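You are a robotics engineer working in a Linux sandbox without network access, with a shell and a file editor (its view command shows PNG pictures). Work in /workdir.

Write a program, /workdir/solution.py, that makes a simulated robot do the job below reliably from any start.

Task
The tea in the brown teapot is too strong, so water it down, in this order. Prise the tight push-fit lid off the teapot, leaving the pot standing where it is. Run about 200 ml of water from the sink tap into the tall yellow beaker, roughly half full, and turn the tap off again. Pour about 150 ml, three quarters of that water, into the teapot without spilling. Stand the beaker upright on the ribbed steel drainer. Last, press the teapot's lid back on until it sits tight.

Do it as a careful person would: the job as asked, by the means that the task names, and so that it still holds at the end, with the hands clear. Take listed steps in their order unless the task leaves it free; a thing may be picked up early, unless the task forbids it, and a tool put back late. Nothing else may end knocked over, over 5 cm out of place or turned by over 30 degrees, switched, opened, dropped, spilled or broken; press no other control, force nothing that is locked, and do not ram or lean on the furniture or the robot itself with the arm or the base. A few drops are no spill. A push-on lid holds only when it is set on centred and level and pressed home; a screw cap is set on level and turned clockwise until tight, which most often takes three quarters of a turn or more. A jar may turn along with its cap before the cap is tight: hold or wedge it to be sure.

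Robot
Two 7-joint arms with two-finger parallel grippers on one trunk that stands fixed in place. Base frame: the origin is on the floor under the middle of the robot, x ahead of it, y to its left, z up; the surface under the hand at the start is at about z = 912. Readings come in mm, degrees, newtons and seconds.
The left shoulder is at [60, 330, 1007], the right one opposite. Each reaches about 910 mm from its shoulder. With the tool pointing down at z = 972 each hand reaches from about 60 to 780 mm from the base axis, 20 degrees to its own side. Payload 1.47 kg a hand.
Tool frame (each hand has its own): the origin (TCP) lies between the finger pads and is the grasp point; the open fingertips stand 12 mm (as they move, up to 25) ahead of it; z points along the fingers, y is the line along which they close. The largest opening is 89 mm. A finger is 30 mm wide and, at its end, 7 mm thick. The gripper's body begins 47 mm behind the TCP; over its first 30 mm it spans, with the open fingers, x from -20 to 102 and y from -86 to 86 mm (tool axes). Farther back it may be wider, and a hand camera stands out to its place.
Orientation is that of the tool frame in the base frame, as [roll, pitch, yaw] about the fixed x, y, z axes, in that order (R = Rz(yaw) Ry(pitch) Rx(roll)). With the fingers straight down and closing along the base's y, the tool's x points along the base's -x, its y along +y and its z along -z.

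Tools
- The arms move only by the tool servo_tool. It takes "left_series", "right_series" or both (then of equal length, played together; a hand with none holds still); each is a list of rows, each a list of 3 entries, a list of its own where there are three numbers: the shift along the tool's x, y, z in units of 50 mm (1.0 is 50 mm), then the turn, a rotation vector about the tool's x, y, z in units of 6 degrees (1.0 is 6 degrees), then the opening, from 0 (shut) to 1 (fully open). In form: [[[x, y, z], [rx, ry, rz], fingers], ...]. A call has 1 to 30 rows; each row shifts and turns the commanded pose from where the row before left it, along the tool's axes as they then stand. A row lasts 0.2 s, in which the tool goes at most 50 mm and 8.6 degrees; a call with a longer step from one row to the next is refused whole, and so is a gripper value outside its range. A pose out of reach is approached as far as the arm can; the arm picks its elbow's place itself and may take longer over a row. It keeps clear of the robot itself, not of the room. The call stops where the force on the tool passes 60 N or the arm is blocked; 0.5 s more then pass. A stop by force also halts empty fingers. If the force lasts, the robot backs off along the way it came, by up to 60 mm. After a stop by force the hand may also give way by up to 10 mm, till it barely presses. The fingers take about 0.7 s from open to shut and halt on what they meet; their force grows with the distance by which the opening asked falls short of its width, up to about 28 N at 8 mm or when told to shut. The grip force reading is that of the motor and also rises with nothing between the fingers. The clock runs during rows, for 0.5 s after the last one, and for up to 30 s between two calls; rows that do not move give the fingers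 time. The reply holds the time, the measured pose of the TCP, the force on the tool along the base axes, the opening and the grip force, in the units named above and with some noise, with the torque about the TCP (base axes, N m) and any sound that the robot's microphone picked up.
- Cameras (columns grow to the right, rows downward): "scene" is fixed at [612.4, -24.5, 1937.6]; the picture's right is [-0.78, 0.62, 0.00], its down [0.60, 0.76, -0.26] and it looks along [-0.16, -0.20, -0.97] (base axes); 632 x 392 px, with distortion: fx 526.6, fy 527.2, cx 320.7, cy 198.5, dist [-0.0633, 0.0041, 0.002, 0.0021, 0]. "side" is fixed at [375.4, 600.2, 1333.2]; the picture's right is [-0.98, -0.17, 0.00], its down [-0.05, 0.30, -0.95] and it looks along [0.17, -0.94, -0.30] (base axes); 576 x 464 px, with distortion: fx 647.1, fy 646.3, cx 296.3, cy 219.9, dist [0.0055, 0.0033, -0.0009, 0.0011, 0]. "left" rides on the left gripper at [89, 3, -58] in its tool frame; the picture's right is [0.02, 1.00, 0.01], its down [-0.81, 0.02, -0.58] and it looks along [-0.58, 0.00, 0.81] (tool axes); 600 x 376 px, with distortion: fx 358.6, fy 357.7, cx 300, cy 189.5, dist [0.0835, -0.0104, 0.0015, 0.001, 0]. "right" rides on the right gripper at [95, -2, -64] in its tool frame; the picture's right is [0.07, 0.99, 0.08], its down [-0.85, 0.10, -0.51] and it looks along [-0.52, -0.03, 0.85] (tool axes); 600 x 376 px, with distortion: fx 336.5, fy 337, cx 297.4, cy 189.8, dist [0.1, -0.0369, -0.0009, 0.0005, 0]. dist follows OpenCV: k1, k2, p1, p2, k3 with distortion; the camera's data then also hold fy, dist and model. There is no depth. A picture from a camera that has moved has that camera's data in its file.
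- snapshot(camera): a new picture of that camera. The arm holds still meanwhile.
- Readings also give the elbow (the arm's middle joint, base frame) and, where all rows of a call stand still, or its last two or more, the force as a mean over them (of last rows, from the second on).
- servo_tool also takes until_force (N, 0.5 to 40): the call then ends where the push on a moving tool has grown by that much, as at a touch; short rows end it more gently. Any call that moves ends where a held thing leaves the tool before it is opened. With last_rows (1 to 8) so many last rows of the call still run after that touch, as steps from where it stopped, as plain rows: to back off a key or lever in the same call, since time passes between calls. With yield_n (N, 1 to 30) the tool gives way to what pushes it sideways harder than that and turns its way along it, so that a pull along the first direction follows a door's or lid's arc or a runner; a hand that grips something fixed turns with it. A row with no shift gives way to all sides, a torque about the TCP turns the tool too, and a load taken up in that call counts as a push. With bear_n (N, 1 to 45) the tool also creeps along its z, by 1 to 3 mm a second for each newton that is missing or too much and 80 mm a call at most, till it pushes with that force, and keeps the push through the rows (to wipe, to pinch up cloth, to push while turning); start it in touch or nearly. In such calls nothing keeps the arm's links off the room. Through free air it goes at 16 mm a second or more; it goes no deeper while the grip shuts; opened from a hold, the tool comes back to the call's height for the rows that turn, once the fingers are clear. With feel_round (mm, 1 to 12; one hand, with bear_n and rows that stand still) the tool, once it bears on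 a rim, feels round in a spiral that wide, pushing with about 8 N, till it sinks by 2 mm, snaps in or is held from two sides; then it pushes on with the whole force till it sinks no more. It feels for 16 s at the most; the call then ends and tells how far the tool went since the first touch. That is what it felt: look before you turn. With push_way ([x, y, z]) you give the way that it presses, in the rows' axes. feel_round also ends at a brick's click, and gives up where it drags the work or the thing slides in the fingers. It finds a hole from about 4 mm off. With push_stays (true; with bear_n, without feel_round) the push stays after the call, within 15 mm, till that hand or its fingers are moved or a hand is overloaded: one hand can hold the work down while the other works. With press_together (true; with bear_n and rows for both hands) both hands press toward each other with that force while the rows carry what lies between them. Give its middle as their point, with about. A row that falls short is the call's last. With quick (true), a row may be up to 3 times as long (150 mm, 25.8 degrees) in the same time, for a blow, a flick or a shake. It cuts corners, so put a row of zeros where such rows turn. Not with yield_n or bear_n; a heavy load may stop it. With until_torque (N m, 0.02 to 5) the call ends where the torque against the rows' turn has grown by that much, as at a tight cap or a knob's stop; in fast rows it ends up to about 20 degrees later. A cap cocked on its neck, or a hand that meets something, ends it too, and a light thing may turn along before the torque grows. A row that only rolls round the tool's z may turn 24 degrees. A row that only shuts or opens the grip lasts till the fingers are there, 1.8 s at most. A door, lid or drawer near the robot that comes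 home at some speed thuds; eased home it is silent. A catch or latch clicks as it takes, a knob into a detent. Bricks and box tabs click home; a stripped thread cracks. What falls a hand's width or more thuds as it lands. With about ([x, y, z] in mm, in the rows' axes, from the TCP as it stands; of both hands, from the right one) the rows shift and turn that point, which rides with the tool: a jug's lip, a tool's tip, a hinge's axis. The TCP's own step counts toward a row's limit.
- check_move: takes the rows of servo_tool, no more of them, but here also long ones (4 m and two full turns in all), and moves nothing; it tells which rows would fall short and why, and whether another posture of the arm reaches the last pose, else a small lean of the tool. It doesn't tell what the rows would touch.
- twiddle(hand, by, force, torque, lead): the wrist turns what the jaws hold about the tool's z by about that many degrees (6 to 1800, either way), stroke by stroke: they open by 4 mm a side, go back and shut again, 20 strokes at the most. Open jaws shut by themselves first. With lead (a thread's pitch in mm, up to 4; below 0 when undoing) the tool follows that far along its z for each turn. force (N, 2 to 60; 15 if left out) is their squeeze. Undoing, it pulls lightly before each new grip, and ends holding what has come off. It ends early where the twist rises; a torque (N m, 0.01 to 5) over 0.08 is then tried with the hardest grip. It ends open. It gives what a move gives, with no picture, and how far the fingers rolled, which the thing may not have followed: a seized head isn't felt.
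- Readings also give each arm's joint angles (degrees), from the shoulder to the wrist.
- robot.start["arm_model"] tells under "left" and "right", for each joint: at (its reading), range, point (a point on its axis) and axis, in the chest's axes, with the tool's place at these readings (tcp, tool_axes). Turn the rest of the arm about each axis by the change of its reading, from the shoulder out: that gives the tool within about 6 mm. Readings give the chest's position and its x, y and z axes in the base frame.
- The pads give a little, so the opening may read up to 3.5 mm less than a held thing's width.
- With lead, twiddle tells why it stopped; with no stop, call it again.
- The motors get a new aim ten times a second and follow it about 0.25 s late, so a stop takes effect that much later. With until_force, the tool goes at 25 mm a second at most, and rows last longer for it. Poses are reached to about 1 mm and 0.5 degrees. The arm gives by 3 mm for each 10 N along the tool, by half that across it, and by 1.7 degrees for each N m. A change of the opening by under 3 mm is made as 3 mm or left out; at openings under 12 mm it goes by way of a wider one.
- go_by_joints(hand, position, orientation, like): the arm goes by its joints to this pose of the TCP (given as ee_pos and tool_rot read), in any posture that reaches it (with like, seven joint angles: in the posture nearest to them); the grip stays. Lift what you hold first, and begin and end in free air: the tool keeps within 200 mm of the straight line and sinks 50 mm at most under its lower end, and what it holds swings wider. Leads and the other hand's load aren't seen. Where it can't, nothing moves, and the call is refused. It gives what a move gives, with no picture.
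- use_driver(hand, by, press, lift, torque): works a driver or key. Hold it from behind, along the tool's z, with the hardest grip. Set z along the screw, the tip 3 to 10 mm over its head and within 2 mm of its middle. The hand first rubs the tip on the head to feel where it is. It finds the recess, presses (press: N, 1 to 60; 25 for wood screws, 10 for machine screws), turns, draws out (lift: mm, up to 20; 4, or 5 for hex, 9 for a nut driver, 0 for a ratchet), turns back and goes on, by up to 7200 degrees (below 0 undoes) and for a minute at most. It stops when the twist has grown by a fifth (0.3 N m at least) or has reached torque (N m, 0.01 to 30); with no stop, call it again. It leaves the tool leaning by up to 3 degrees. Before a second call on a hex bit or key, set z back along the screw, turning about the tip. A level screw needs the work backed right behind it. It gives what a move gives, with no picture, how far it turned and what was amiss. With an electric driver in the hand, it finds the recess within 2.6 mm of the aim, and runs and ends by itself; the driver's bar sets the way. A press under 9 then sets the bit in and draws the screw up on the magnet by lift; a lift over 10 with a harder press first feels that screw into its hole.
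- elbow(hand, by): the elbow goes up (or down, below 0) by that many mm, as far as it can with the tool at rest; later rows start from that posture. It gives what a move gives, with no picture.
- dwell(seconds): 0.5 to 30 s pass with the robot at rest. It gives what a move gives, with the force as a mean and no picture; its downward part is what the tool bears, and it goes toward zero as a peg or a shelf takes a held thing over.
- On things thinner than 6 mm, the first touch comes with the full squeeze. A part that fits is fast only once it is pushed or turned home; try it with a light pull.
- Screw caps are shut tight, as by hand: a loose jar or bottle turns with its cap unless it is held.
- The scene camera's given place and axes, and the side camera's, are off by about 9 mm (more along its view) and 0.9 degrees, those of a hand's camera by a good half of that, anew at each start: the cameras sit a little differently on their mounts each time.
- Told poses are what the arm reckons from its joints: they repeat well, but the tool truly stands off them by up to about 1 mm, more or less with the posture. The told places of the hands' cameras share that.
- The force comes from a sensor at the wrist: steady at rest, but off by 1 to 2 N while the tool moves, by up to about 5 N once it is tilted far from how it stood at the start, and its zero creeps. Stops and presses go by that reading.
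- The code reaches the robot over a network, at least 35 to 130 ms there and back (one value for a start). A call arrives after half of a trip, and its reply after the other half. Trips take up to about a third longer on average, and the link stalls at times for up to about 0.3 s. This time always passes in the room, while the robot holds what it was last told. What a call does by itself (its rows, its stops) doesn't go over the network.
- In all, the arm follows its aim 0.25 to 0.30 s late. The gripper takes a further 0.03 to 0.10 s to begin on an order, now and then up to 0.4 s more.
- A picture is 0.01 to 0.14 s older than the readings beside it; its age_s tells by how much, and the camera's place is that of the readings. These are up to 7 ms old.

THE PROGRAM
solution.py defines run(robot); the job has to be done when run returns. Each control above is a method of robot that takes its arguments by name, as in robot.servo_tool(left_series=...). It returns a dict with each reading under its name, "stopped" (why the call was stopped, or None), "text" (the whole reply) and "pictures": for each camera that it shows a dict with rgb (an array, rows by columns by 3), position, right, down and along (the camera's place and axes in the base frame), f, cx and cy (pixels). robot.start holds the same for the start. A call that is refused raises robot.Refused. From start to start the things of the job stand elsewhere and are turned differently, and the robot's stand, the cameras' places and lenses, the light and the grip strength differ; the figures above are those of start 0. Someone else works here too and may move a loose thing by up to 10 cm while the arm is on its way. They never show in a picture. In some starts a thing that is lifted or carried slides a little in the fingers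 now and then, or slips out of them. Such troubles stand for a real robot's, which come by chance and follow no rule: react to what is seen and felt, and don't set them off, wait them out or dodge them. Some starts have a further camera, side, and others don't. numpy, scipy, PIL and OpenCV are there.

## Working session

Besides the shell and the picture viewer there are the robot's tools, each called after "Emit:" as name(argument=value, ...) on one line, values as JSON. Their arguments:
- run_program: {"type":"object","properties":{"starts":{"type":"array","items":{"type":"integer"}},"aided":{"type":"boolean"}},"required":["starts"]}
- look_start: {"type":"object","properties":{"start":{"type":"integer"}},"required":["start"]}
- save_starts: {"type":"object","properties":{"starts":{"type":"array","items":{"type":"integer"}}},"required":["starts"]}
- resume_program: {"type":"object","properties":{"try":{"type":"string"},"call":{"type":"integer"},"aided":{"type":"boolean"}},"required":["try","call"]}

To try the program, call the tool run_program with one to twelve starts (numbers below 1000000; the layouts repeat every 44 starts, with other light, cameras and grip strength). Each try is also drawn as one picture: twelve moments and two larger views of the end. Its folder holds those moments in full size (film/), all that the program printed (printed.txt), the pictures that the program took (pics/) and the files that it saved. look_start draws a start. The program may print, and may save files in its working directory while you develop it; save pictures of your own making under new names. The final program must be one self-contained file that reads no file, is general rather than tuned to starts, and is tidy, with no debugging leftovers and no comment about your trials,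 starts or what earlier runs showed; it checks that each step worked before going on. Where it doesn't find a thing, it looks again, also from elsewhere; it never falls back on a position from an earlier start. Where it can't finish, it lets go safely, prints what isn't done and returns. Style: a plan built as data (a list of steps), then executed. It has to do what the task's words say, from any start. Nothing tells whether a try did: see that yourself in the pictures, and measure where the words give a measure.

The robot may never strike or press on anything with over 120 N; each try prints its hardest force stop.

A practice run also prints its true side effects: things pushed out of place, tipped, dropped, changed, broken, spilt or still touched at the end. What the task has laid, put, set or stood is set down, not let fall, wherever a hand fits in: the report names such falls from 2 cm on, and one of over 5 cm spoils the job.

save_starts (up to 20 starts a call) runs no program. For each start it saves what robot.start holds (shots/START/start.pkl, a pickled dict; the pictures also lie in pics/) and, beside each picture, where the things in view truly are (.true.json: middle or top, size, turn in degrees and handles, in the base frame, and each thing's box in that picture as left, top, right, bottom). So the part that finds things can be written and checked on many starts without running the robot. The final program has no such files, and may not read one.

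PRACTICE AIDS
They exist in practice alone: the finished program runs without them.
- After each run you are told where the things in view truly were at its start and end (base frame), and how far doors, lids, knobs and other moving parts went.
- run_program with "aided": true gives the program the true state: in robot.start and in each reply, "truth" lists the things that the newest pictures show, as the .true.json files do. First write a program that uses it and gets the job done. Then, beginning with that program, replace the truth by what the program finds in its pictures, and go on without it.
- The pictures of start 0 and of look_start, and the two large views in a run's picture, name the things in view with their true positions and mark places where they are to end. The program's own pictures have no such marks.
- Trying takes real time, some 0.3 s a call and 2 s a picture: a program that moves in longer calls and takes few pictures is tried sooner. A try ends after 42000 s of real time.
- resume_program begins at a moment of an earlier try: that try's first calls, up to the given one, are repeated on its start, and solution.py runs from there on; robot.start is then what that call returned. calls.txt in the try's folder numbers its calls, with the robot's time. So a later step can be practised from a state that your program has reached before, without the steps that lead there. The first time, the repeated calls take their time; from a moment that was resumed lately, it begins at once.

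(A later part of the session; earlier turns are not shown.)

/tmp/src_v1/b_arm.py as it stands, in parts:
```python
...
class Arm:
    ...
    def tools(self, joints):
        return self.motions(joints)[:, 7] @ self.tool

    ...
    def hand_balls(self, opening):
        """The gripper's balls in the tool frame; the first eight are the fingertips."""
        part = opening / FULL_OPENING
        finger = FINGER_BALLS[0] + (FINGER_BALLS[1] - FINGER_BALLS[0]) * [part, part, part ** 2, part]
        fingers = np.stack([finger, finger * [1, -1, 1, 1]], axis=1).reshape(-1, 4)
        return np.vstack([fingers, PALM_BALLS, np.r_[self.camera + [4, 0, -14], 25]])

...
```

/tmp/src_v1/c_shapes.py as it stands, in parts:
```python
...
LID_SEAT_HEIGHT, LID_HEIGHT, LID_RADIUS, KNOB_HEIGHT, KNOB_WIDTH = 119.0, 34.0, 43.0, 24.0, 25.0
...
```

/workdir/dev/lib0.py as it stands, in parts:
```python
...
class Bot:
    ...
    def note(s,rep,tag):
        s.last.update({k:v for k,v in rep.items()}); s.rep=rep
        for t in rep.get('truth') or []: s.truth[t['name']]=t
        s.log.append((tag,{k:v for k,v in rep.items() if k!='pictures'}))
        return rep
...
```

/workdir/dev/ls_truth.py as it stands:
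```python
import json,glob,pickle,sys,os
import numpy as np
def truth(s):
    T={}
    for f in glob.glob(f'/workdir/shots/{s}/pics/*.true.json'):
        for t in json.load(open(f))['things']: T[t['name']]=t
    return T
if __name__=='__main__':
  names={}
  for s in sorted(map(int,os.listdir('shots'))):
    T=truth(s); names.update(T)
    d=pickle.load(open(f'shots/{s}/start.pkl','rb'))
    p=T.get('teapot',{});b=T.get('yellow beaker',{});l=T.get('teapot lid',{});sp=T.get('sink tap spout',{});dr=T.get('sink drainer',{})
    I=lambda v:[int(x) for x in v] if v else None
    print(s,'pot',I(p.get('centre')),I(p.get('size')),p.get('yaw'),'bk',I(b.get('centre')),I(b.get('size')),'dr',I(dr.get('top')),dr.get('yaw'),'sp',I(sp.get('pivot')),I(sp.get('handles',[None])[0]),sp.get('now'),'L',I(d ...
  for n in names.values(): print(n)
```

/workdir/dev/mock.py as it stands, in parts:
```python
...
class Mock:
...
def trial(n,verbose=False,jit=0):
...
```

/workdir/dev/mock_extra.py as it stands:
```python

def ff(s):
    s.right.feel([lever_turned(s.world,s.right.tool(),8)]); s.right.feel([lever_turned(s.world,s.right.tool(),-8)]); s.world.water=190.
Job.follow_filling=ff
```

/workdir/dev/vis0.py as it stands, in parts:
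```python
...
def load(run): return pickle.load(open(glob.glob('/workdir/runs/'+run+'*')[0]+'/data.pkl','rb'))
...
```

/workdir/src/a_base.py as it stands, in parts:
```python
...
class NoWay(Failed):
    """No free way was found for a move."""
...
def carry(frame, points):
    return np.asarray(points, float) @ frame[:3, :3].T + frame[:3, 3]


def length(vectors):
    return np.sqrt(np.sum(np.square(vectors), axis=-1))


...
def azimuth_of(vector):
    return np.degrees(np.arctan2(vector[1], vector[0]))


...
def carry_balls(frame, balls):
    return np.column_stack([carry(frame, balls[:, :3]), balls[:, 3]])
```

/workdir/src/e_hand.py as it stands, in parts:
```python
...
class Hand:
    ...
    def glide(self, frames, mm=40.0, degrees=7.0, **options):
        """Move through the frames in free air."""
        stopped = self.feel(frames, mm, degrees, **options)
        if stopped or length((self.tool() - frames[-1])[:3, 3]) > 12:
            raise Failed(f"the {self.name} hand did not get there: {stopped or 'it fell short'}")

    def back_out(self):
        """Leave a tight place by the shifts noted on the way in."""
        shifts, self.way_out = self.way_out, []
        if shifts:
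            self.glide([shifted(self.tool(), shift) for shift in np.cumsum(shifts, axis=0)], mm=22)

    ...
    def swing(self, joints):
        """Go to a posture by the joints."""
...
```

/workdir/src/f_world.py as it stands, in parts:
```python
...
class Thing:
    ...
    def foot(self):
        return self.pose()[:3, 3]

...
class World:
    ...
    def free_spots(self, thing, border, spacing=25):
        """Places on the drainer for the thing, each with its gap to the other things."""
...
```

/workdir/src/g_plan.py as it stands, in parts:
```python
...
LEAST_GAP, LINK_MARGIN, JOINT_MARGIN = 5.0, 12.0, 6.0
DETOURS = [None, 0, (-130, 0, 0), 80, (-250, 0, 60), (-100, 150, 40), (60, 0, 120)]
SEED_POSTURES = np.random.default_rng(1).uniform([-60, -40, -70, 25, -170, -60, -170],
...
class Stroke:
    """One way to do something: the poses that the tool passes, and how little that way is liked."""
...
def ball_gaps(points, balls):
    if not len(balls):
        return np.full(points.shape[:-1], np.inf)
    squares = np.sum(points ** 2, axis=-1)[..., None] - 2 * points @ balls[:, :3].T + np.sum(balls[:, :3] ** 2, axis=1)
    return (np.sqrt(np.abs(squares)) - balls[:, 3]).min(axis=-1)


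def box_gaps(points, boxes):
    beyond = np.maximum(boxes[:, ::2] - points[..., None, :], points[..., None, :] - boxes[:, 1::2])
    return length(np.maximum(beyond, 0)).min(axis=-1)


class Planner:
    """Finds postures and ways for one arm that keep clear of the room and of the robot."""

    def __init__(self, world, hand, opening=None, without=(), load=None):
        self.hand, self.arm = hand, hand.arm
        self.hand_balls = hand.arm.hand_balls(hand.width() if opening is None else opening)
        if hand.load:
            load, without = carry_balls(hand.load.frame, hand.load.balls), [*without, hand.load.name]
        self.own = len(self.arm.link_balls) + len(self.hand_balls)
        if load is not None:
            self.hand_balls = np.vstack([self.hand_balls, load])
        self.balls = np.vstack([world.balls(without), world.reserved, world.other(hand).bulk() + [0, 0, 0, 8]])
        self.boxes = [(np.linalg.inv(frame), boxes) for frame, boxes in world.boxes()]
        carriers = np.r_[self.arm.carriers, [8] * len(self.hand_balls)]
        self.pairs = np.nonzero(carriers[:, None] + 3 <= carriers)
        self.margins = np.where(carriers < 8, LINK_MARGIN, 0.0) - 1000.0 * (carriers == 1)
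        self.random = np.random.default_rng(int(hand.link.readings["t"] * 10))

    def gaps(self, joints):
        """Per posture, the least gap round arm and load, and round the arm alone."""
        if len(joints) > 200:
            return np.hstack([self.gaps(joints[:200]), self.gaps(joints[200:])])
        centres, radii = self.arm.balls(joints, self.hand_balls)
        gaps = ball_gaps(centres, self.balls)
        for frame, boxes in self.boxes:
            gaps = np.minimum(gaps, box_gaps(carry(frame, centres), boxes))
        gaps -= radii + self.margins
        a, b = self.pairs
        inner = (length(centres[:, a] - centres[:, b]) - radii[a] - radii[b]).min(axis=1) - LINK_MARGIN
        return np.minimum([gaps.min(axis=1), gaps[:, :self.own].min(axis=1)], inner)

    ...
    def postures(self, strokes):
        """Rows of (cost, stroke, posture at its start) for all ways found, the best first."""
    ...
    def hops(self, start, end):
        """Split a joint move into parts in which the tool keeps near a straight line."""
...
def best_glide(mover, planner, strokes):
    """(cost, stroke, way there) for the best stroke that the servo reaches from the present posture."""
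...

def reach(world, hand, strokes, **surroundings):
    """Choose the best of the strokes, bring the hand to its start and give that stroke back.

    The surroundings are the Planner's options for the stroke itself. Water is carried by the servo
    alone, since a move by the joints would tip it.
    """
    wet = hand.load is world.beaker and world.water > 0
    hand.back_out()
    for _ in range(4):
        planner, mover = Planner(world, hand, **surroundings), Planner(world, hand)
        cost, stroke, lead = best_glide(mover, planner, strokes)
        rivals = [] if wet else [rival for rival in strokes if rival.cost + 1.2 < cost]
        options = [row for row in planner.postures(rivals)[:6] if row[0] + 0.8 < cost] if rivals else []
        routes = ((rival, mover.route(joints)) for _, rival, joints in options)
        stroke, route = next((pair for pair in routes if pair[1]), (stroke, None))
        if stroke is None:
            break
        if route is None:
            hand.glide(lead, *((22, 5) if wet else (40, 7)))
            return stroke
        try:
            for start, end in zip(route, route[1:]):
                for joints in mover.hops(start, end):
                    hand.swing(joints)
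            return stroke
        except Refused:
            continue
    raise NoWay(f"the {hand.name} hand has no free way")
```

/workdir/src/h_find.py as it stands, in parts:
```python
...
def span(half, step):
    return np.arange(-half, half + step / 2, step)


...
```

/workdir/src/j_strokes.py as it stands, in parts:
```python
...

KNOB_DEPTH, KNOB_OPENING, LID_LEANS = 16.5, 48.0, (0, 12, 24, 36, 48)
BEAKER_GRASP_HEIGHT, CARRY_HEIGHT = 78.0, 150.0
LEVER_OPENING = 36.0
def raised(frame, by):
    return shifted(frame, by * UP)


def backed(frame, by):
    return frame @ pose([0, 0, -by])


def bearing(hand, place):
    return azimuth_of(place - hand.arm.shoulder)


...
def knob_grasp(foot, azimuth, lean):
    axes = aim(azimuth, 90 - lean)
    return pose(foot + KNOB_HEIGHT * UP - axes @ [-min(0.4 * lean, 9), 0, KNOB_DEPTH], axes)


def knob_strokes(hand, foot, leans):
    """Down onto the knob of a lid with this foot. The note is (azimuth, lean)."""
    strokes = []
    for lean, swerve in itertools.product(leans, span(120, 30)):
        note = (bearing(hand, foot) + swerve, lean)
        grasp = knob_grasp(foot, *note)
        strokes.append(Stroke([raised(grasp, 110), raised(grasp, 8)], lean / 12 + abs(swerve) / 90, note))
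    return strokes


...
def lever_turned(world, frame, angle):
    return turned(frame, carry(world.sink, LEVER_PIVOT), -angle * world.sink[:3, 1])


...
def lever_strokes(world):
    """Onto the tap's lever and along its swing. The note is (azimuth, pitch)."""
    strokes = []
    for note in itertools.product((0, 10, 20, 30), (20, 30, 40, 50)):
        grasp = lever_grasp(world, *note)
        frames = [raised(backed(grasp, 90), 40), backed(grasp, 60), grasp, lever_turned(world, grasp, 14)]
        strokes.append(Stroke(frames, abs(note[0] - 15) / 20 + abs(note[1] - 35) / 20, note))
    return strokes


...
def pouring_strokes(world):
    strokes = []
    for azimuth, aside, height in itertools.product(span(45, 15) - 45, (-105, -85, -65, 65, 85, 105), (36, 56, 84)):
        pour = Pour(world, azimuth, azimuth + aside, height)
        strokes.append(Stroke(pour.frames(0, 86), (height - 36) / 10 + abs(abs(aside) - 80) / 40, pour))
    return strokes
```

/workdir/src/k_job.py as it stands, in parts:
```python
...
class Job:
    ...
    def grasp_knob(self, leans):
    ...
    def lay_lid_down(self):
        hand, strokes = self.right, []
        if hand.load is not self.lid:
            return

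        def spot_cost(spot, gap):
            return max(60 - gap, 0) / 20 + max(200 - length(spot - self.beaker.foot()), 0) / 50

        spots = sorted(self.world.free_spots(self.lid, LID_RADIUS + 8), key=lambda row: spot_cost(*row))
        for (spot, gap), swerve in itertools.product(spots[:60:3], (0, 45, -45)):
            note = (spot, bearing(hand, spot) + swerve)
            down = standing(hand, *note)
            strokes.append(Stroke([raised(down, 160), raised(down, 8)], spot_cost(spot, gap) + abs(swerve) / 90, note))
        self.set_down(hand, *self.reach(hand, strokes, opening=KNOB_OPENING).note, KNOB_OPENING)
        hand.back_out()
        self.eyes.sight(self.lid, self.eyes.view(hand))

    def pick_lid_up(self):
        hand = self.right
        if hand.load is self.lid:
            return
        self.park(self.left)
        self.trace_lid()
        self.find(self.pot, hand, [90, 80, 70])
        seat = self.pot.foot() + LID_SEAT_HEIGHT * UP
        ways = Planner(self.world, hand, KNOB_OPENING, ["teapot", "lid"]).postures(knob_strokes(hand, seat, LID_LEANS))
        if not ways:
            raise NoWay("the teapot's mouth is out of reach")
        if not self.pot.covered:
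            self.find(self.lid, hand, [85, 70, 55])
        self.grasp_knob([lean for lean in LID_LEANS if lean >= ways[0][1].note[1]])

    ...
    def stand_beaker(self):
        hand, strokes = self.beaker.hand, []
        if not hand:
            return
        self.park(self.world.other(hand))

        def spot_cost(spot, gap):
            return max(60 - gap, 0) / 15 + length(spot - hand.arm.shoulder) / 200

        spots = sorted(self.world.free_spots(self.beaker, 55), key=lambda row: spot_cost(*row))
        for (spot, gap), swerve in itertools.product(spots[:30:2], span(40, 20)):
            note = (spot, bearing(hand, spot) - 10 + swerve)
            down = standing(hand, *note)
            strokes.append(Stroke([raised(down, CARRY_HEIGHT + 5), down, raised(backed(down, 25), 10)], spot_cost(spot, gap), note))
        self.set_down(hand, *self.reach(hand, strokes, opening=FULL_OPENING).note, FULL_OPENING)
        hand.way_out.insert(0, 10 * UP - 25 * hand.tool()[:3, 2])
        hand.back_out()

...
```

```bash
cd /workdir; python dev/mock.py "[39,41]" v 2>&1 | grep "no \|FAIL" | cut -c1-160; python - <<'E'
import pickle,numpy as np
L=pickle.load(open('/workdir/dev/layouts.pkl','rb'))
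for n in (0,17,20,39,41,43):
    l=L[n]; P=np.linalg.inv(l['sink'])@l['pot']; print(n,P[:2,3].round(),np.degrees(np.arctan2(P[1,0],P[0,0])).round(), l['sink'][:3,3].round())
E
```

```text
   no (0, 20) ((-36, 'teapot', '[-42   0 -92  22]', '11/12'), 0)
   no (0, 30) ((-18, 'teapot', '[-42   0 -92  22]', '12/13'), 0)
   no (0, 40) ((0, 'teapot', '[-42   0 -92  22]', '13/14'), 0)
   no (0, 50) ((-8, 'curtain', '[ 97   4 -80  25]', '10/14'), 0)
   no (10, 20) ((-38, 'teapot', '[-42   0 -92  22]', '12/13'), 0)
   no (10, 30) ((-20, 'teapot', '[-42   0 -92  22]', '12/13'), 0)
   no (10, 40) ((-1, 'teapot', '[-42   0 -92  22]', '13/14'), 0)
   no (10, 50) ((-9, 'curtain', '[ 97   4 -80  25]', '10/14'), 0)
   no (20, 20) ((-33, 'teapot', '[-42   0 -92  22]', '12/13'), 0)
   no (20, 30) ((-16, 'teapot', '[-42   0 -92  22]', '13/14'), 0)
   no (20, 40) ((2, 'teapot', '[-42   0 -92  22]', '12/13'), 0)
   no (20, 50) ((-9, 'curtain', '[ 97   4 -80  25]', '10/14'), 0)
   no (30, 20) ((-25, 'teapot', '[-42   0 -92  22]', '12/13'), 0)
   no (30, 30) ((-15, 'teapot', '[-42   0 -92  22]', '12/13'), 0)
   no (30, 40) ((4, 'teapot', '[-42   0 -92  22]', '13/14'), 0)
   no (30, 50) ((-8, 'curtain', '[ 97   4 -80  25]', '10/14'), 0)
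39 FAIL run_water ['face_lever', 'reach', 'spy']: the right hand has no free way t64 c31 p18 sw2 wet0 cpu3 approach_be[-105,15]0.5
   no (0, 20) ((-26, 'teapot', '[ -42    0 -112   22]', '11/12'), 0)
   no (0, 30) ((-15, 'teapot', '[-42   0 -92  22]', '12/13'), 0)
   no (0, 40) ((2, 'teapot', '[-42   0 -92  22]', '12/13'), 0)
   no (0, 50) ((-15, 'curtain', '[ 90  -3 -73  25]', '10/14'), 55)
   no (10, 20) ((-32, 'teapot', '[ -42    0 -112   22]', '11/12'), 0)
   no (10, 30) ((-18, 'teapot', '[-42   0 -92  22]', '12/13'), 0)
   no (10, 40) ((1, 'teapot', '[-42   0 -92  22]', '12/13'), 0)
   no (10, 50) ((-6, 'curtain', '[ 90  -3 -73  25]', '10/14'), 0)
   no (20, 20) ((-31, 'teapot', '[ -42    0 -112   22]', '11/12'), 0)
   no (20, 30) ((-16, 'teapot', '[-42   0 -92  22]', '12/13'), 0)
   no (20, 40) ((3, 'teapot', '[-42   0 -92  22]', '13/14'), 0)
   no (20, 50) ((-4, 'curtain', '[ 90  -3 -73  25]', '10/14'), 0)
   no (30, 20) ((-52, 'plates, low', 'link4', '10/12'), 0)
   no (30, 30) ((-20, 'plates, low', 'link4', '10/13'), 0)
   no (30, 40) ((-4, 'plates, low', 'link4', '10/14'), 0)
   no (30, 50) ((-3, 'curtain', '[ 90  -3 -73  25]', '10/14'), 0)
41 FAIL run_water ['face_lever', 'reach', 'spy']: the right hand has no free way t65 c31 p18 sw2 wet0 cpu3 approach_be[-75,15]0.6
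0 [-165.  -94.] 97.0 [ 790. -112.  912.]
17 [-140. -120.] -99.0 [ 827. -113.  901.]
20 [ -56. -133.] -2.0 [805. -86. 912.]
39 [-129.  -82.] 108.0 [748. -35. 914.]
41 [-157. -103.] 180.0 [824.  -6. 910.]
43 [-135. -128.] 90.0 [825. -35. 904.]
```

```bash
cd /workdir; python - <<'E'
def sub(f,a,b):
    s=open(f).read(); assert s.count(a)>=1,(f,a); open(f,'w').write(s.replace(a,b))
f='src/j_strokes.py'
sub(f,"itertools.product((0, 10, 20, 30), (20, 30, 40, 50))","itertools.product(span(50, 10) + 10, (20, 30, 38, 43))")
sub(f,"lever_turned(world, grasp, 14)]","lever_turned(world, grasp, 11)]")
E
python dev/mock.py "[0,17,20,39,41,43]" | cut -c1-200
(python dev/mock.py "range(44,176,2)" > /tmp/m0.txt 2>&1 & python dev/mock.py "range(45,176,2)" > /tmp/m1.txt 2>&1; wait); sort -n /tmp/m0.txt /tmp/m1.txt | grep -c " ok "; sort -n /tmp/m0.txt /tmp/m1.txt | grep -v " ok " | cut -c1-220;  grep -h make_room /tmp/m0.txt /tmp/m1.txt | cut -c1-200
```

```text
0 ok t161 c80 p36 sw0 wet0 cpu5 lay_lid_dow[-43]3.5 approach_be[-90,15]0.5 face_lever[50,30]0.8 pour[-60,65,56]3.3 grasp_knob[-28,12]2.7
17 ok t163 c81 p36 sw2 wet0 cpu5 approach_be[-90,15]0.5 face_lever[10,43]3.0 pour[-60,65,56]3.3 grasp_knob[4,12]2.6
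20 ok t168 c81 p36 sw2 wet0 cpu5 approach_be[-90,15]0.5 face_lever[10,38]3.1 pour[-30,65,56]3.3 grasp_knob[-26,36]2.6
39 ok t165 c81 p36 sw2 wet0 cpu6 approach_be[-105,15]0.5 face_lever[50,38]2.2 pour[-30,-65,56]3.2 grasp_knob[-16,12]2.7
41 ok t164 c81 p36 sw2 wet0 cpu5 approach_be[-75,15]0.6 face_lever[20,43]3.7 pour[-45,65,56]3.2
43 ok t163 c81 p36 sw2 wet0 cpu6 approach_be[-75,15]0.5 face_lever[20,43]3.5 pour[-60,-65,56]3.2 grasp_knob[-21,24]2.8
118
63 FAIL lay_lid_down ['reach', 'spy']: the right hand has no free way t36 c16 p10 sw2 wet0 cpu2
64 FAIL pour ['reach', 'spy']: the left hand has no free way t94 c49 p20 sw1 wet0 cpu6 approach_be[-45,15]0.6 face_lever[20,38]2.7
76 FAIL lay_lid_down ['set_down']: the right hand did not get there: it fell short t41 c19 p11 sw4 wet0 cpu1 lay_lid_dow[24]inf
85 FAIL pick_lid_up ['grasp_knob', 'reach', 'spy']: the right hand has no free way t149 c70 p31 sw5 wet0 cpu6 approach_be[15,15]1.0 face_lever[50,38]1.4 pour[0,-65,56]3.4
86 FAIL look_closer ['park', 'reach', 'spy']: the left hand has no free way t13 c4 p4 sw0 wet0 cpu3
93 FAIL pick_beaker_up ['make_room_for_beaker', 'reach', 'spy']: the right hand has no free way t54 c25 p15 sw0 wet0 cpu3 lay_lid_dow[18]2.7
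103 FAIL lay_lid_down ['reach', 'spy']: the right hand has no free way t41 c19 p10 sw6 wet0 cpu1
116 FAIL lay_lid_down ['reach', 'spy']: the right hand has no free way t38 c17 p10 sw4 wet0 cpu2
117 FAIL lay_lid_down ['reach', 'spy']: the right hand has no free way t37 c16 p10 sw2 wet0 cpu2
126 FAIL pick_beaker_up ['make_room_for_beaker', 'reach', 'spy']: the right hand has no free way t60 c30 p17 sw0 wet0 cpu3 lay_lid_dow[16]3.6 make_room_f[9,30]3.4
128 FAIL lay_lid_down ['reach', 'spy']: the right hand has no free way t40 c19 p10 sw6 wet0 cpu2
136 FAIL pick_lid_up ['grasp_knob', 'reach', 'spy']: the right hand has no free way t149 c71 p31 sw6 wet0 cpu6 lay_lid_dow[-30]3.0 approach_be[-75,15]0.9 face_lever[20,38]1.1 pour[-90,65,56]3.2
163 FAIL lay_lid_down ['reach', 'spy']: the right hand has no free way t37 c18 p10 sw4 wet0 cpu1
174 FAIL look_closer ['park', 'reach', 'spy']: the left hand has no free way t13 c4 p4 sw0 wet0 cpu2
80 ok t195 c96 p42 sw3 wet0 cpu7 make_room_f[-18,30]0.3 make_room_f[18]0.3 approach_be[-60,15]0.6 face_lever[10,38]1.5 pour[-30,-65,56]3.1
124 ok t201 c98 p42 sw6 wet0 cpu7 make_room_f[-15,30]0.5 make_room_f[18]0.3 approach_be[-45,15]0.6 face_lever[30,38]1.8 pour[-30,-65,56]3.1
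126 FAIL pick_beaker_up ['make_room_for_beaker', 'reach', 'spy']: the right hand has no free way t60 c30 p17 sw0 wet0 cpu3 lay_lid_dow[16]3.6 make_room_f[9,30]3.4
93 FAIL pick_beaker_up ['make_room_for_beaker', 'reach', 'spy']: the right hand has no free way t54 c25 p15 sw0 wet0 cpu3 lay_lid_dow[18]2.7
161 ok t207 c99 p42 sw7 wet0 cpu9 make_room_f[54,0]0.4 make_room_f[59]0.5 approach_be[-105,15]4.0 face_lever[30,38]1.6 pour[-45,65,56]3.2
```

```bash
cd /workdir; python dev/mock.py "[63,103,117]" v 2>&1 | grep "no \|FAIL\|grasp_knob" | cut -c1-150 | awk 'NR%2==1 || /FAIL|knob/'; python dev/mock.py "[86,85,64]" v 2>&1 | grep -B1 "no \|FAIL" | cut -c1-170 | awk 'NR%2==1 || !/ no /'
```

```text
   grasp_knob right [21, 0] 0.4 [ 52.8  30.7 -59.6  51.5  27.9 109.5 -13.6] swings 2 0.4 ((94, 'beaker', '[ -8 -27  14   8]', '7/8'), 0)
   no (array([ 714.4, -229.6,  908. ]), np.float64(-36.27640426710495)) ((-16, 'scouring pads', '[ 93   4 -78  25]', '10/12'), 62)
   no (array([683.4, -35.1, 908. ]), np.float64(25.31357016527739)) ((-1, 'lever', '[ 93   4 -78  25]', '11/12'), 69)
   no (array([ 709.6, -107.5,  908. ]), np.float64(63.90871460235426)) ((-7, 'lever', '[ 93   4 -78  25]', '10/12'), 69)
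   no (array([ 710.6, -131.9,  908. ]), np.float64(-28.06439528065692)) ((-16, 'scouring pads', '[ 93   4 -78  25]', '10/12'), 62)
   no (array([ 667.8, -231.4,  908. ]), np.float64(9.2127186128508)) ((-14, 'dish rack', '[  0  58 -55  14]', '10/12'), 0)
   no (array([705.7,  -9.8, 908. ]), np.float64(71.37483008030031)) ((18, 'drainer and worktop', '[-8 27 14  8]', '11/12'), 98)
   no (array([ 481.3, -238.8,  908. ]), np.float64(-32.780998245196)) ((-25, 'dish rack', '[ 93   4 -78  25]', '11/12'), 0)
63 FAIL lay_lid_down ['reach', 'spy']: the right hand has no free way t36 c16 p10 sw2 wet0 cpu2
   grasp_knob right [10, 12] 0.4 [ 43.   34.  -63.3  51.6  34.9  97.  -14.4] swings 4 0.3 ((98, 'beaker', '[  0 -36 -24  17]', '7/8'), 0)
   no (array([ 789.8, -340.9,  912. ]), np.float64(-0.8523332372293075)) ((-25, 'plates, high', 'link5', '11/12'), 66)
   no (array([ 511.3, -311.6,  912. ]), np.float64(47.33547734483874)) ((-8, 'dish rack', '[  0  22 -98  34]', '11/12'), 0)
   no (array([ 766.4, -117.2,  912. ]), np.float64(-28.23520033779827)) ((-1, 'teapot', '[  0  58 -55  14]', '11/12'), 96)
   no (array([ 743.2, -114.8,  912. ]), np.float64(17.48697548357498)) ((20, 'teapot', '[-42   0 -92  22]', '11/12'), 37)
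   no (array([ 513.9, -287.3,  912. ]), np.float64(50.376178024619065)) ((3, 'teapot', '[ 90   0 -77  25]', '11/12'), 0)
   no (array([ 745.9, -311.7,  912. ]), np.float64(-43.46939369083699)) ((-53, 'dish rack', 'link5', '11/12'), 779)
103 FAIL lay_lid_down ['reach', 'spy']: the right hand has no free way t41 c19 p10 sw6 wet0 cpu2
   grasp_knob right [28, 0] 0.4 [ 74.9  17.6 -62.5  67.3  16.  103.9 -10.5] swings 2 0.4 ((98, 'beaker', '[ 8 27 14  8]', '0/8'), 0)
   no (array([667.7, -13.4, 917. ]), np.float64(27.507823721494006)) ((27, 'drainer and worktop', '[-8 27 14  8]', '11/12'), 77)
   no (array([644.4, -12.6, 917. ]), np.float64(28.49802260710337)) ((-13, 'drainer and worktop', '[ 0  0 18 13]', '11/12'), 148)
   no (array([688.5, -87.5, 917. ]), np.float64(21.08874994108411)) ((27, 'drainer and worktop', '[ 8 27 14  8]', '11/12'), 68)
   no (array([621.1, -11.8, 917. ]), np.float64(29.549945416145626)) ((-42, 'teapot', 'link4', '11/12'), 607)
   no (array([ 755.9, -163.2,  917. ]), np.float64(13.467202958687324)) ((-12, 'beaker', '[-32 -13  24   8]', '2/12'), 112)
   no (array([760.1, -41.1, 917. ]), np.float64(22.414332094097325)) ((1, 'drainer and worktop', '[-13  32  24   8]', '11/12'), 147)
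   no (array([ 753.3, -236.5,  917. ]), np.float64(7.669208313399994)) ((-43, 'plates, high', 'link5', '11/12'), 101)
   no (array([ 731.7, -186.9,  917. ]), np.float64(12.020804840956817)) ((-13, 'beaker', '[-32  13  24   8]', '3/12'), 84)
117 FAIL lay_lid_down ['reach', 'spy']: the right hand has no free way t37 c16 p10 sw2 wet0 cpu2
   watch left None 0.9 [  25.5   18.3    5.    80.9  162.   -15.8 -162.2] swings 0 0.1 ((60, 'tap', '[  0 -56 -34  17]', '0/1'), 0)
   no  ((98, 'beaker', '[-8 48  5  8]', '0/1'), 677)
86 FAIL look_closer ['park', 'reach', 'spy']: the left hand has no free way t13 c4 p4 sw0 wet0 cpu2
--
   watch right None 0.2 [ 143.    -7.3 -134.8   92.1   -6.9   43.7    2.7] swings 0 0.1 ((34, 'plates, high', '[  0  56 -34  17]', '0/1'), 0)
   no (np.float64(-53.14364949273705), 24) ((-1, 'teapot', '[-42   0 -92  22]', '7/8'), 38)
   no (np.float64(66.85635050726295), 24) ((-57, 'plates, high', 'link5', '4/8'), 0)
   no (np.float64(-83.14364949273705), 36) ((-62, 'dish rack', 'link6', '5/8'), 919)
   no (np.float64(36.85635050726295), 36) ((-57, 'plates, high', 'link5', '0/8'), 0)
   no (np.float64(-113.14364949273705), 48) ((-62, 'plates, high', 'link6', '4/8'), 672)
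   no (np.float64(6.856350507262951), 48) ((-55, 'plates, low', 'link5', '7/8'), 0)
   no (np.float64(126.85635050726295), 48) ((-62, 'plates, high', 'link6', '0/8'), 201)
--
   park right None 0.2 [ 51.8 -36.8 -24.6  90.1 -21.5 103.3  10.3] swings 0 0.0 ((98, 'beaker', '[  8 -48   5   8]', '0/1'), 0)
   no  ((-24, 'teapot', '[-35   0   9  33]', '18/31'), 406)
   no  ((-53, 'teapot', '[-52   0  36  10]', '21/31'), 499)
   no  ((-66, 'teapot', '[-35   0   9  33]', '19/31'), 728)
   no  ((-22, 'teapot', '[-52   0  36  10]', '1/31'), 188)
   no  ((7, 'teapot', '[ 8 38 10  8]', '30/31'), 34)
   no  ((7, 'teapot', '[  8 -38  10   8]', '30/31'), 21)
   no  ((-9, 'teapot', '[  0 -47 -29  17]', '21/31'), 104)
```

```bash
cd /workdir; cat > dev/ed.py <<'E'
def sub(f,a,b):
    f='/workdir/'+f; s=open(f).read(); assert s.count(a)==1,(f,s.count(a),a); open(f,'w').write(s.replace(a,b))
def between(f,a,b,new):
    f='/workdir/'+f; s=open(f).read(); i=s.index(a); j=s.index(b,i+1) if b else len(s); open(f,'w').write(s[:i]+new+s[j:])
E
PYTHONPATH=dev python - <<'E'
from ed import *
f='src/g_plan.py'
sub(f,'''        gaps = ball_gaps(centres, self.balls)
        for frame, boxes in self.boxes:
            gaps = np.minimum(gaps, box_gaps(carry(frame, centres), boxes))
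        gaps -= radii + self.margins
''','''        gaps = self.room(centres) - radii - self.margins
''')
sub(f,'''    def gaps(self, joints):''','''    def room(self, points):
        return np.min([ball_gaps(points, self.balls)]
                      + [box_gaps(carry(frame, points), boxes) for frame, boxes in self.boxes], axis=0)

    def promise(self, stroke):
        """A quick estimate of a stroke's cost, from the gripper's gap and the wrist's distance."""
        centres = np.array([carry(frame, self.hand_balls[:, :3]) for frame in stroke.frames])
        gaps = (self.room(centres) - self.hand_balls[:, 3]).min(axis=0)
        stretch = max(length(carry(frame, WRIST) - self.arm.shoulder) for frame in stroke.frames)
        if gaps.min() < LEAST_GAP or stretch > WRIST_REACH:
            return np.inf
        strains = [(35 - gaps[:self.own - len(self.arm.link_balls)].min()) / 15, (stretch - WRIST_REACH + 90) / 50]
        return stroke.cost + np.sum(np.maximum(strains, 0) ** 2)

    def gaps(self, joints):''')
between(f,'def reach(world',None,'''def reach(world, hand, strokes, **surroundings):
    """Choose the best of the strokes, bring the hand to its start and give that stroke back.

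    The surroundings are the Planner's options for the stroke itself.
    """
    hand.back_out()
    planner = Planner(world, hand, **surroundings)
    promises = np.array([planner.promise(stroke) for stroke in strokes])
    ranked = [strokes[index] for index in np.argsort(promises) if np.isfinite(promises[index])]
    for first in range(0, min(len(ranked), 240), 40):
        stroke = reach_one_of(world, planner, ranked[first:first + 40])
        if stroke:
            return stroke
    raise NoWay(f"the {hand.name} hand has no free way")


def reach_one_of(world, planner, strokes):
    """Water is carried by the servo alone, since a move by the joints would tip it."""
    hand = planner.hand
    wet = hand.load is world.beaker and world.water > 0
    for _ in range(4):
        mover = Planner(world, hand)
        cost, stroke, lead = best_glide(mover, planner, strokes)
        rivals = [] if wet else [rival for rival in strokes if rival.cost + 1.2 < cost]
        options = [row for row in planner.postures(rivals)[:6] if row[0] + 0.8 < cost] if rivals else []
        routes = ((rival, mover.route(joints)) for _, rival, joints in options)
        stroke, route = next((pair for pair in routes if pair[1]), (stroke, None))
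        if route is None:
            if stroke:
                hand.glide(lead, *((22, 5) if wet else (40, 7)))
            return stroke
        with contextlib.suppress(Refused):
            for start, end in zip(route, route[1:]):
                for joints in mover.hops(start, end):
                    hand.swing(joints)
            return stroke
    return None
''')
sub(f,"def __init__(self, world, hand, opening=None, without=(), load=None):","def __init__(self, world, hand, opening=None, without=()):")
sub(f,'''        if hand.load:
            load, without = carry_balls(hand.load.frame, hand.load.balls), [*without, hand.load.name]
        self.own = len(self.arm.link_balls) + len(self.hand_balls)
        if load is not None:
            self.hand_balls = np.vstack([self.hand_balls, load])
''','''        self.own = len(self.arm.link_balls) + len(self.hand_balls)
        if hand.load:
            without = [*without, hand.load.name]
            self.hand_balls = np.vstack([self.hand_balls, carry_balls(hand.load.frame, hand.load.balls)])
''')
sub(f,"DETOURS =","WRIST, WRIST_REACH = (0, 0, -270), 790.0\nDETOURS =")
E
cat > /tmp/t.py <<'E'
import sys; sys.argv=['x']; sys.path.insert(0,'/workdir/dev')
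from mock import *
m=Mock(0); w=World(m); a=w.left.arm
print(carry(np.linalg.inv(a.tool),a.points), a.points[:2])
q=np.random.default_rng(0).uniform(a.low,a.high,(50000,7)); T=a.tools(q)
for z in (-230,-250,-270,-290): print(z,np.percentile(length(T[:,:3,3]+z*T[:,:3,2]-a.points[1]),[50,90,99,100]),np.percentile(length(T[:,:3,3]+z*T[:,:3,2]-a.points[0]),[50,90,99,100]))
E
python /tmp/t.py
```

```text
[[ 399.3  274.7  233.6]
 [ 399.3  274.7  233.6]
 [ 327.5  240.5  -48.3]
 [ 288.4  208.4  -34.4]
 [  60.9   45.4 -246.7]
 [  60.9   45.4 -246.7]
 [   0.     0.  -149.8]] [[  59.9  329.9 1006.9]
 [  59.9  329.9 1006.9]]
-230 [553.  697.4 723.2 726.6] [553.  697.4 723.2 726.6]
-250 [548.7 696.1 721.5 724.7] [548.7 696.1 721.5 724.7]
-270 [543.4 699.1 724.9 728.1] [543.4 699.1 724.9 728.1]
-290 [538.8 705.  732.5 736.2] [538.8 705.  732.5 736.2]
```

```bash
cd /workdir; PYTHONPATH=dev python - <<'E'
from ed import *
sub('src/g_plan.py',"(0, 0, -270), 790.0","(0, 0, -247), 722.0")
sub('src/g_plan.py',"(stretch - WRIST_REACH + 90) / 50","(stretch - WRIST_REACH + 50) / 40")
f='src/k_job.py'
sub(f,'''        spots = sorted(self.world.free_spots(self.lid, LID_RADIUS + 8), key=lambda row: spot_cost(*row))
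        for (spot, gap), swerve in itertools.product(spots[:60:3], (0, 45, -45)):''','''        for (spot, gap), swerve in itertools.product(self.world.free_spots(self.lid, LID_RADIUS + 8), span(90, 30)):''')
sub(f,'''        spots = sorted(self.world.free_spots(self.beaker, 55), key=lambda row: spot_cost(*row))
        for (spot, gap), swerve in itertools.product(spots[:30:2], span(40, 20)):''','''        for (spot, gap), swerve in itertools.product(self.world.free_spots(self.beaker, 55), span(60, 20)):''')
sub(f,"raised(backed(down, 25), 10)], spot_cost(spot, gap), note))","raised(backed(down, 25), 10)], spot_cost(spot, gap) + abs(swerve) / 90, note))")
sub(f,"self.grasp_knob([lean for lean in LID_LEANS if lean >= ways[0][1].note[1]])","self.grasp_knob({stroke.note[1]: cost for cost, stroke, _ in ways[::-1]})")
sub(f,"knob_strokes(hand, seat, LID_LEANS)","knob_strokes(hand, seat, LID_LEANS)")
f='src/j_strokes.py'
sub(f,"KNOB_DEPTH, KNOB_OPENING, LID_LEANS = 16.5, 48.0, (0, 12, 24, 36, 48)\n","KNOB_DEPTH, KNOB_OPENING = 16.5, 48.0\n# How far the tool may lean on the lid's knob, and how little each lean is liked.\nLID_LEANS = {0: 0, 12: 1, 24: 2, 36: 3, 48: 4}\n")
sub(f,"note = (bearing(hand, foot) + swerve, lean)\n        grasp = knob_grasp(foot, *note)\n        strokes.append(Stroke([raised(grasp, 110), raised(grasp, 8)], lean / 12 +","note = (bearing(hand, foot) + swerve, lean)\n        grasp = knob_grasp(foot, *note)\n        strokes.append(Stroke([raised(grasp, 110), raised(grasp, 8)], leans[lean] +")
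sub(f,"itertools.product(leans, span(120, 30))","itertools.product(leans, span(120, 15))")
sub(f,"itertools.product(span(45, 15) - 45, (-105, -85, -65, 65, 85, 105), (36, 56, 84))","itertools.product(span(60, 15) - 45, (-105, -85, -65, -45, 45, 65, 85, 105), (44, 56, 84))")
sub(f,"(height - 36) / 10 + abs(abs(aside) - 80) / 40","(height - 44) / 10 + abs(abs(aside) - 80) / 30")
E
(python dev/mock.py "range(44,176,2)" > /tmp/m0.txt 2>&1 & python dev/mock.py "range(45,176,2)" > /tmp/m1.txt 2>&1; wait); sort -n /tmp/m0.txt /tmp/m1.txt | grep -c " ok "; sort -n /tmp/m0.txt /tmp/m1.txt | grep -v " ok " | cut -c1-220; head -5 /tmp/m0.txt | cut -c1-200
```

```text
125
64 FAIL pour ['reach', 'spy']: the left hand has no free way t94 c49 p20 sw1 wet0 cpu3 approach_be[-45,15]0.6 face_lever[20,38]3.0
86 FAIL look_closer ['park', 'reach', 'spy']: the left hand has no free way t13 c4 p4 sw0 wet0 cpu3
93 FAIL pick_beaker_up ['make_room_for_beaker', 'reach', 'spy']: the right hand has no free way t55 c25 p15 sw0 wet0 cpu2
117 FAIL lay_lid_down ['reach', 'spy']: the right hand has no free way t37 c16 p10 sw2 wet0 cpu2
126 FAIL pick_beaker_up ['make_room_for_beaker', 'reach', 'spy']: the right hand has no free way t60 c30 p17 sw0 wet0 cpu2 make_room_f[9,30]3.4
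128 FAIL lay_lid_down ['reach', 'spy']: the right hand has no free way t40 c19 p10 sw6 wet0 cpu1
174 FAIL look_closer ['park', 'reach', 'spy']: the left hand has no free way t13 c4 p4 sw0 wet0 cpu2
44 ok t159 c80 p36 sw0 wet0 cpu5 approach_be[-75,15]0.6 face_lever[50,30]0.8 pour[-60,65,44]3.4 grasp_knob[5,12]2.8
46 ok t160 c80 p36 sw0 wet0 cpu5 approach_be[-75,15]0.5 face_lever[10,38]1.6 pour[-60,-45,44]2.2
48 ok t167 c83 p36 sw6 wet0 cpu4 approach_be[-90,15]0.6 face_lever[10,38]1.1 pour[-60,-45,44]2.2 grasp_knob[33,12]2.5
50 ok t169 c83 p36 sw5 wet0 cpu5 approach_be[-30,15]1.4 face_lever[10,38]1.2 pour[-30,-45,44]2.3
52 ok t170 c83 p36 sw6 wet0 cpu5 approach_be[-90,15]0.6 face_lever[10,38]2.0 pour[-45,45,44]2.3 grasp_knob[20,12]3.0
```

```bash
cd /workdir; PYTHONPATH=dev python - <<'E'
from ed import *
f='src/j_strokes.py'
sub(f,"(height - 44) / 10 + abs(abs(aside) - 80) / 30","(height - 44) / 12 + ((abs(aside) - 85) / 25) ** 2")
E
cat > /tmp/t.py <<'E'
import sys; sys.argv=['x']; sys.path.insert(0,'/workdir/dev')
import mock; from mock import *
r0=Planner.route
def route(s,goal):
    r=r0(s,goal)
    if r is None:
        st=s.hand.joints(); print('route fail',st,goal,s.gaps(np.linspace(st,goal,14))[0])
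    return r
Planner.route=route
trial(86)
f0=World.free_spots
def fs(s,*a,**k):
    r=f0(s,*a,**k); I=np.linalg.inv(s.sink); print('pot',carry(I,s.pot.foot()),s.pot.foot(),azimuth_of(s.pot.frame[:,0]),'bk',carry(I,s.beaker.foot()),s.beaker.foot(),len(r),[(*carry(I,p)[:2].astype(int).tolist(),int(g)) for p,g in r][::3]); return r
World.free_spots=fs
for n in (117,128,93,126,64): trial(n)
E
python /tmp/t.py | cut -c1-420
```

```text
route fail [  25.5   18.3    5.    80.9  162.   -15.8 -162.2] [-47.4 -33.9  18.7  92.   23.8 103.2 -31.3] [27.6  1.3 25.8 24.9 25.3 27.  27.6 27.6 27.6 27.6 27.6 27.6 27.6 27.6]
route fail [  25.5   18.3    5.    80.9  162.   -15.8 -162.2] [-34.6 -32.   13.5  92.5  17.9 100.7 -25.9] [27.6  6.8 25.7 24.9 25.5 27.5 27.6 27.6 27.6 27.6 27.6 27.6 27.6 27.6]
route fail [  25.5   18.3    5.    80.9  162.   -15.8 -162.2] [-23.1 -30.9   8.2  92.9  12.8  99.2 -21.3] [27.6 12.  25.6 24.9 25.7 27.6 27.6 27.6 27.6 27.6 27.6 27.6 27.6 27.6]
route fail [  25.5   18.3    5.    80.9  162.   -15.8 -162.2] [-21.  -30.8   7.2  92.9  11.9  99.  -20.4] [27.6 13.  25.5 24.9 25.7 27.6 27.6 27.6 27.6 27.6 27.6 27.6 27.6 27.6]
route fail [  25.5   18.3    5.    80.9  162.   -15.8 -162.2] [-14.4 -30.5   4.   93.1   9.1  98.4 -17.8] [27.6 15.9 25.5 24.9 25.9 27.6 27.6 27.6 27.6 27.6 27.6 27.6 27.6 27.6]
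route fail [  25.5   18.3    5.    80.9  162.   -15.8 -162.2] [-10.  -30.4   1.9  93.1   7.2  98.1 -16. ] [27.6 17.9 25.5 24.9 25.9 27.6 27.6 27.6 27.6 27.6 27.6 27.6 27.6 27.6]
86 FAIL look_closer ['park', 'reach', 'spy']: the left hand has no free way t13 c4 p4 sw0 wet0 cpu2
pot [-329.1 -131.4    0. ] [500. -96. 917.] -87.99999999999999 bk [-180.8 -251.3    0. ] [ 644. -221.  917.] 43 [(-234, -42, 12), (-187, -140, 24), (-187, -67, 37), (-164, -116, 48), (-164, -42, 69), (-141, -116, 59), (-140, -43, 80), (-117, -116, 67), (-117, -43, 57), (-94, -165, 40), (-94, -91, 37), (-71, -263, 29), (-71, -189, 44), (-70, -116, 26), (-71, -43, 10)]
117 FAIL lay_lid_down ['reach', 'spy']: the right hand has no free way t37 c16 p10 sw2 wet0 cpu1
pot [-231.9 -156.     1. ] [ 599.3 -147.   903. ] 178.0 bk [-337.4   -5.6    1. ] [499.   7. 903.] 26 [(-351, -262, 42), (-327, -238, 9), (-164, -42, 14), (-141, -42, 27), (-117, -91, 8), (-94, -263, 54), (-94, -67, 34), (-71, -238, 39), (-71, -67, 10)]
128 FAIL lay_lid_down ['reach', 'spy']: the right hand has no free way t40 c19 p10 sw6 wet0 cpu1
pot [-253.   -96.7    0. ] [625.3 -69.6 907. ] -93.00000000000003 bk [-125.   -20.1    0. ] [743.  22. 907.] 42 [(-351, -262, 39), (-351, -189, 17), (-211, -262, 26), (-187, -238, 35), (-164, -238, 49), (-141, -262, 83), (-141, -189, 28), (-117, -238, 78), (-117, -165, 34), (-94, -262, 112), (-94, -189, 66), (-94, -116, 19), (-71, -214, 99), (-71, -140, 42)]
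pot [-253.   -96.7    0. ] [625.3 -69.6 907. ] -93.00000000000003 bk [-125.   -20.1    0. ] [743.  22. 907.] 22 [(-357, -36, 9), (-190, -230, 36), (-148, -191, 30), (-106, -230, 87), (-106, -114, 36), (-65, -268, 144), (-65, -152, 54), (-65, -36, 11)]
93 FAIL pick_beaker_up ['make_room_for_beaker', 'reach', 'spy']: the right hand has no free way t55 c25 p15 sw0 wet0 cpu2
pot [-235.  -107.1    0. ] [549.4 -78.3 917. ] -36.000000000000014 bk [-94.6 -12.3   0. ] [686.  22. 917.] 37 [(-351, -263, 77), (-351, -189, 25), (-327, -238, 43), (-304, -238, 31), (-281, -238, 21), (-234, -263, 38), (-211, -238, 16), (-164, -263, 32), (-117, -263, 33), (-94, -238, 23), (-71, -263, 56), (-71, -189, 19), (-71, -116, 25)]
pot [-235.  -107.1    0. ] [549.4 -78.3 917. ] -36.000000000000014 bk [-94.6 -12.3   0. ] [686.  22. 917.] 19 [(-357, -114, 11), (-231, -230, 12), (-148, -269, 42), (-106, -114, 17), (-65, -269, 71), (-65, -153, 35), (-65, -37, 11)]
126 FAIL pick_beaker_up ['make_room_for_beaker', 'reach', 'spy']: the right hand has no free way t60 c30 p17 sw0 wet0 cpu1 make_room_f[9,30]3.4
pot [ -55.9 -133.4    1. ] [ 735. -213.  913.] -8.000000000000025 bk [-268.1  -48.     1. ] [ 532.9 -105.8  913. ] 56 [(-351, -263, 149), (-351, -189, 84), (-351, -116, 26), (-327, -238, 118), (-327, -165, 51), (-304, -263, 133), (-304, -189, 65), (-281, -263, 118), (-281, -189, 61), (-257, -263, 104), (-257, -189, 50), (-234, -263, 93), (-234, -189, 32), (-210, -263, 84), (-211, -189, 17), (-187, -214, 31), (-164, -
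64 FAIL pour ['reach', 'spy']: the left hand has no free way t94 c49 p20 sw1 wet0 cpu3 approach_be[-45,15]0.6 face_lever[20,38]3.0
```

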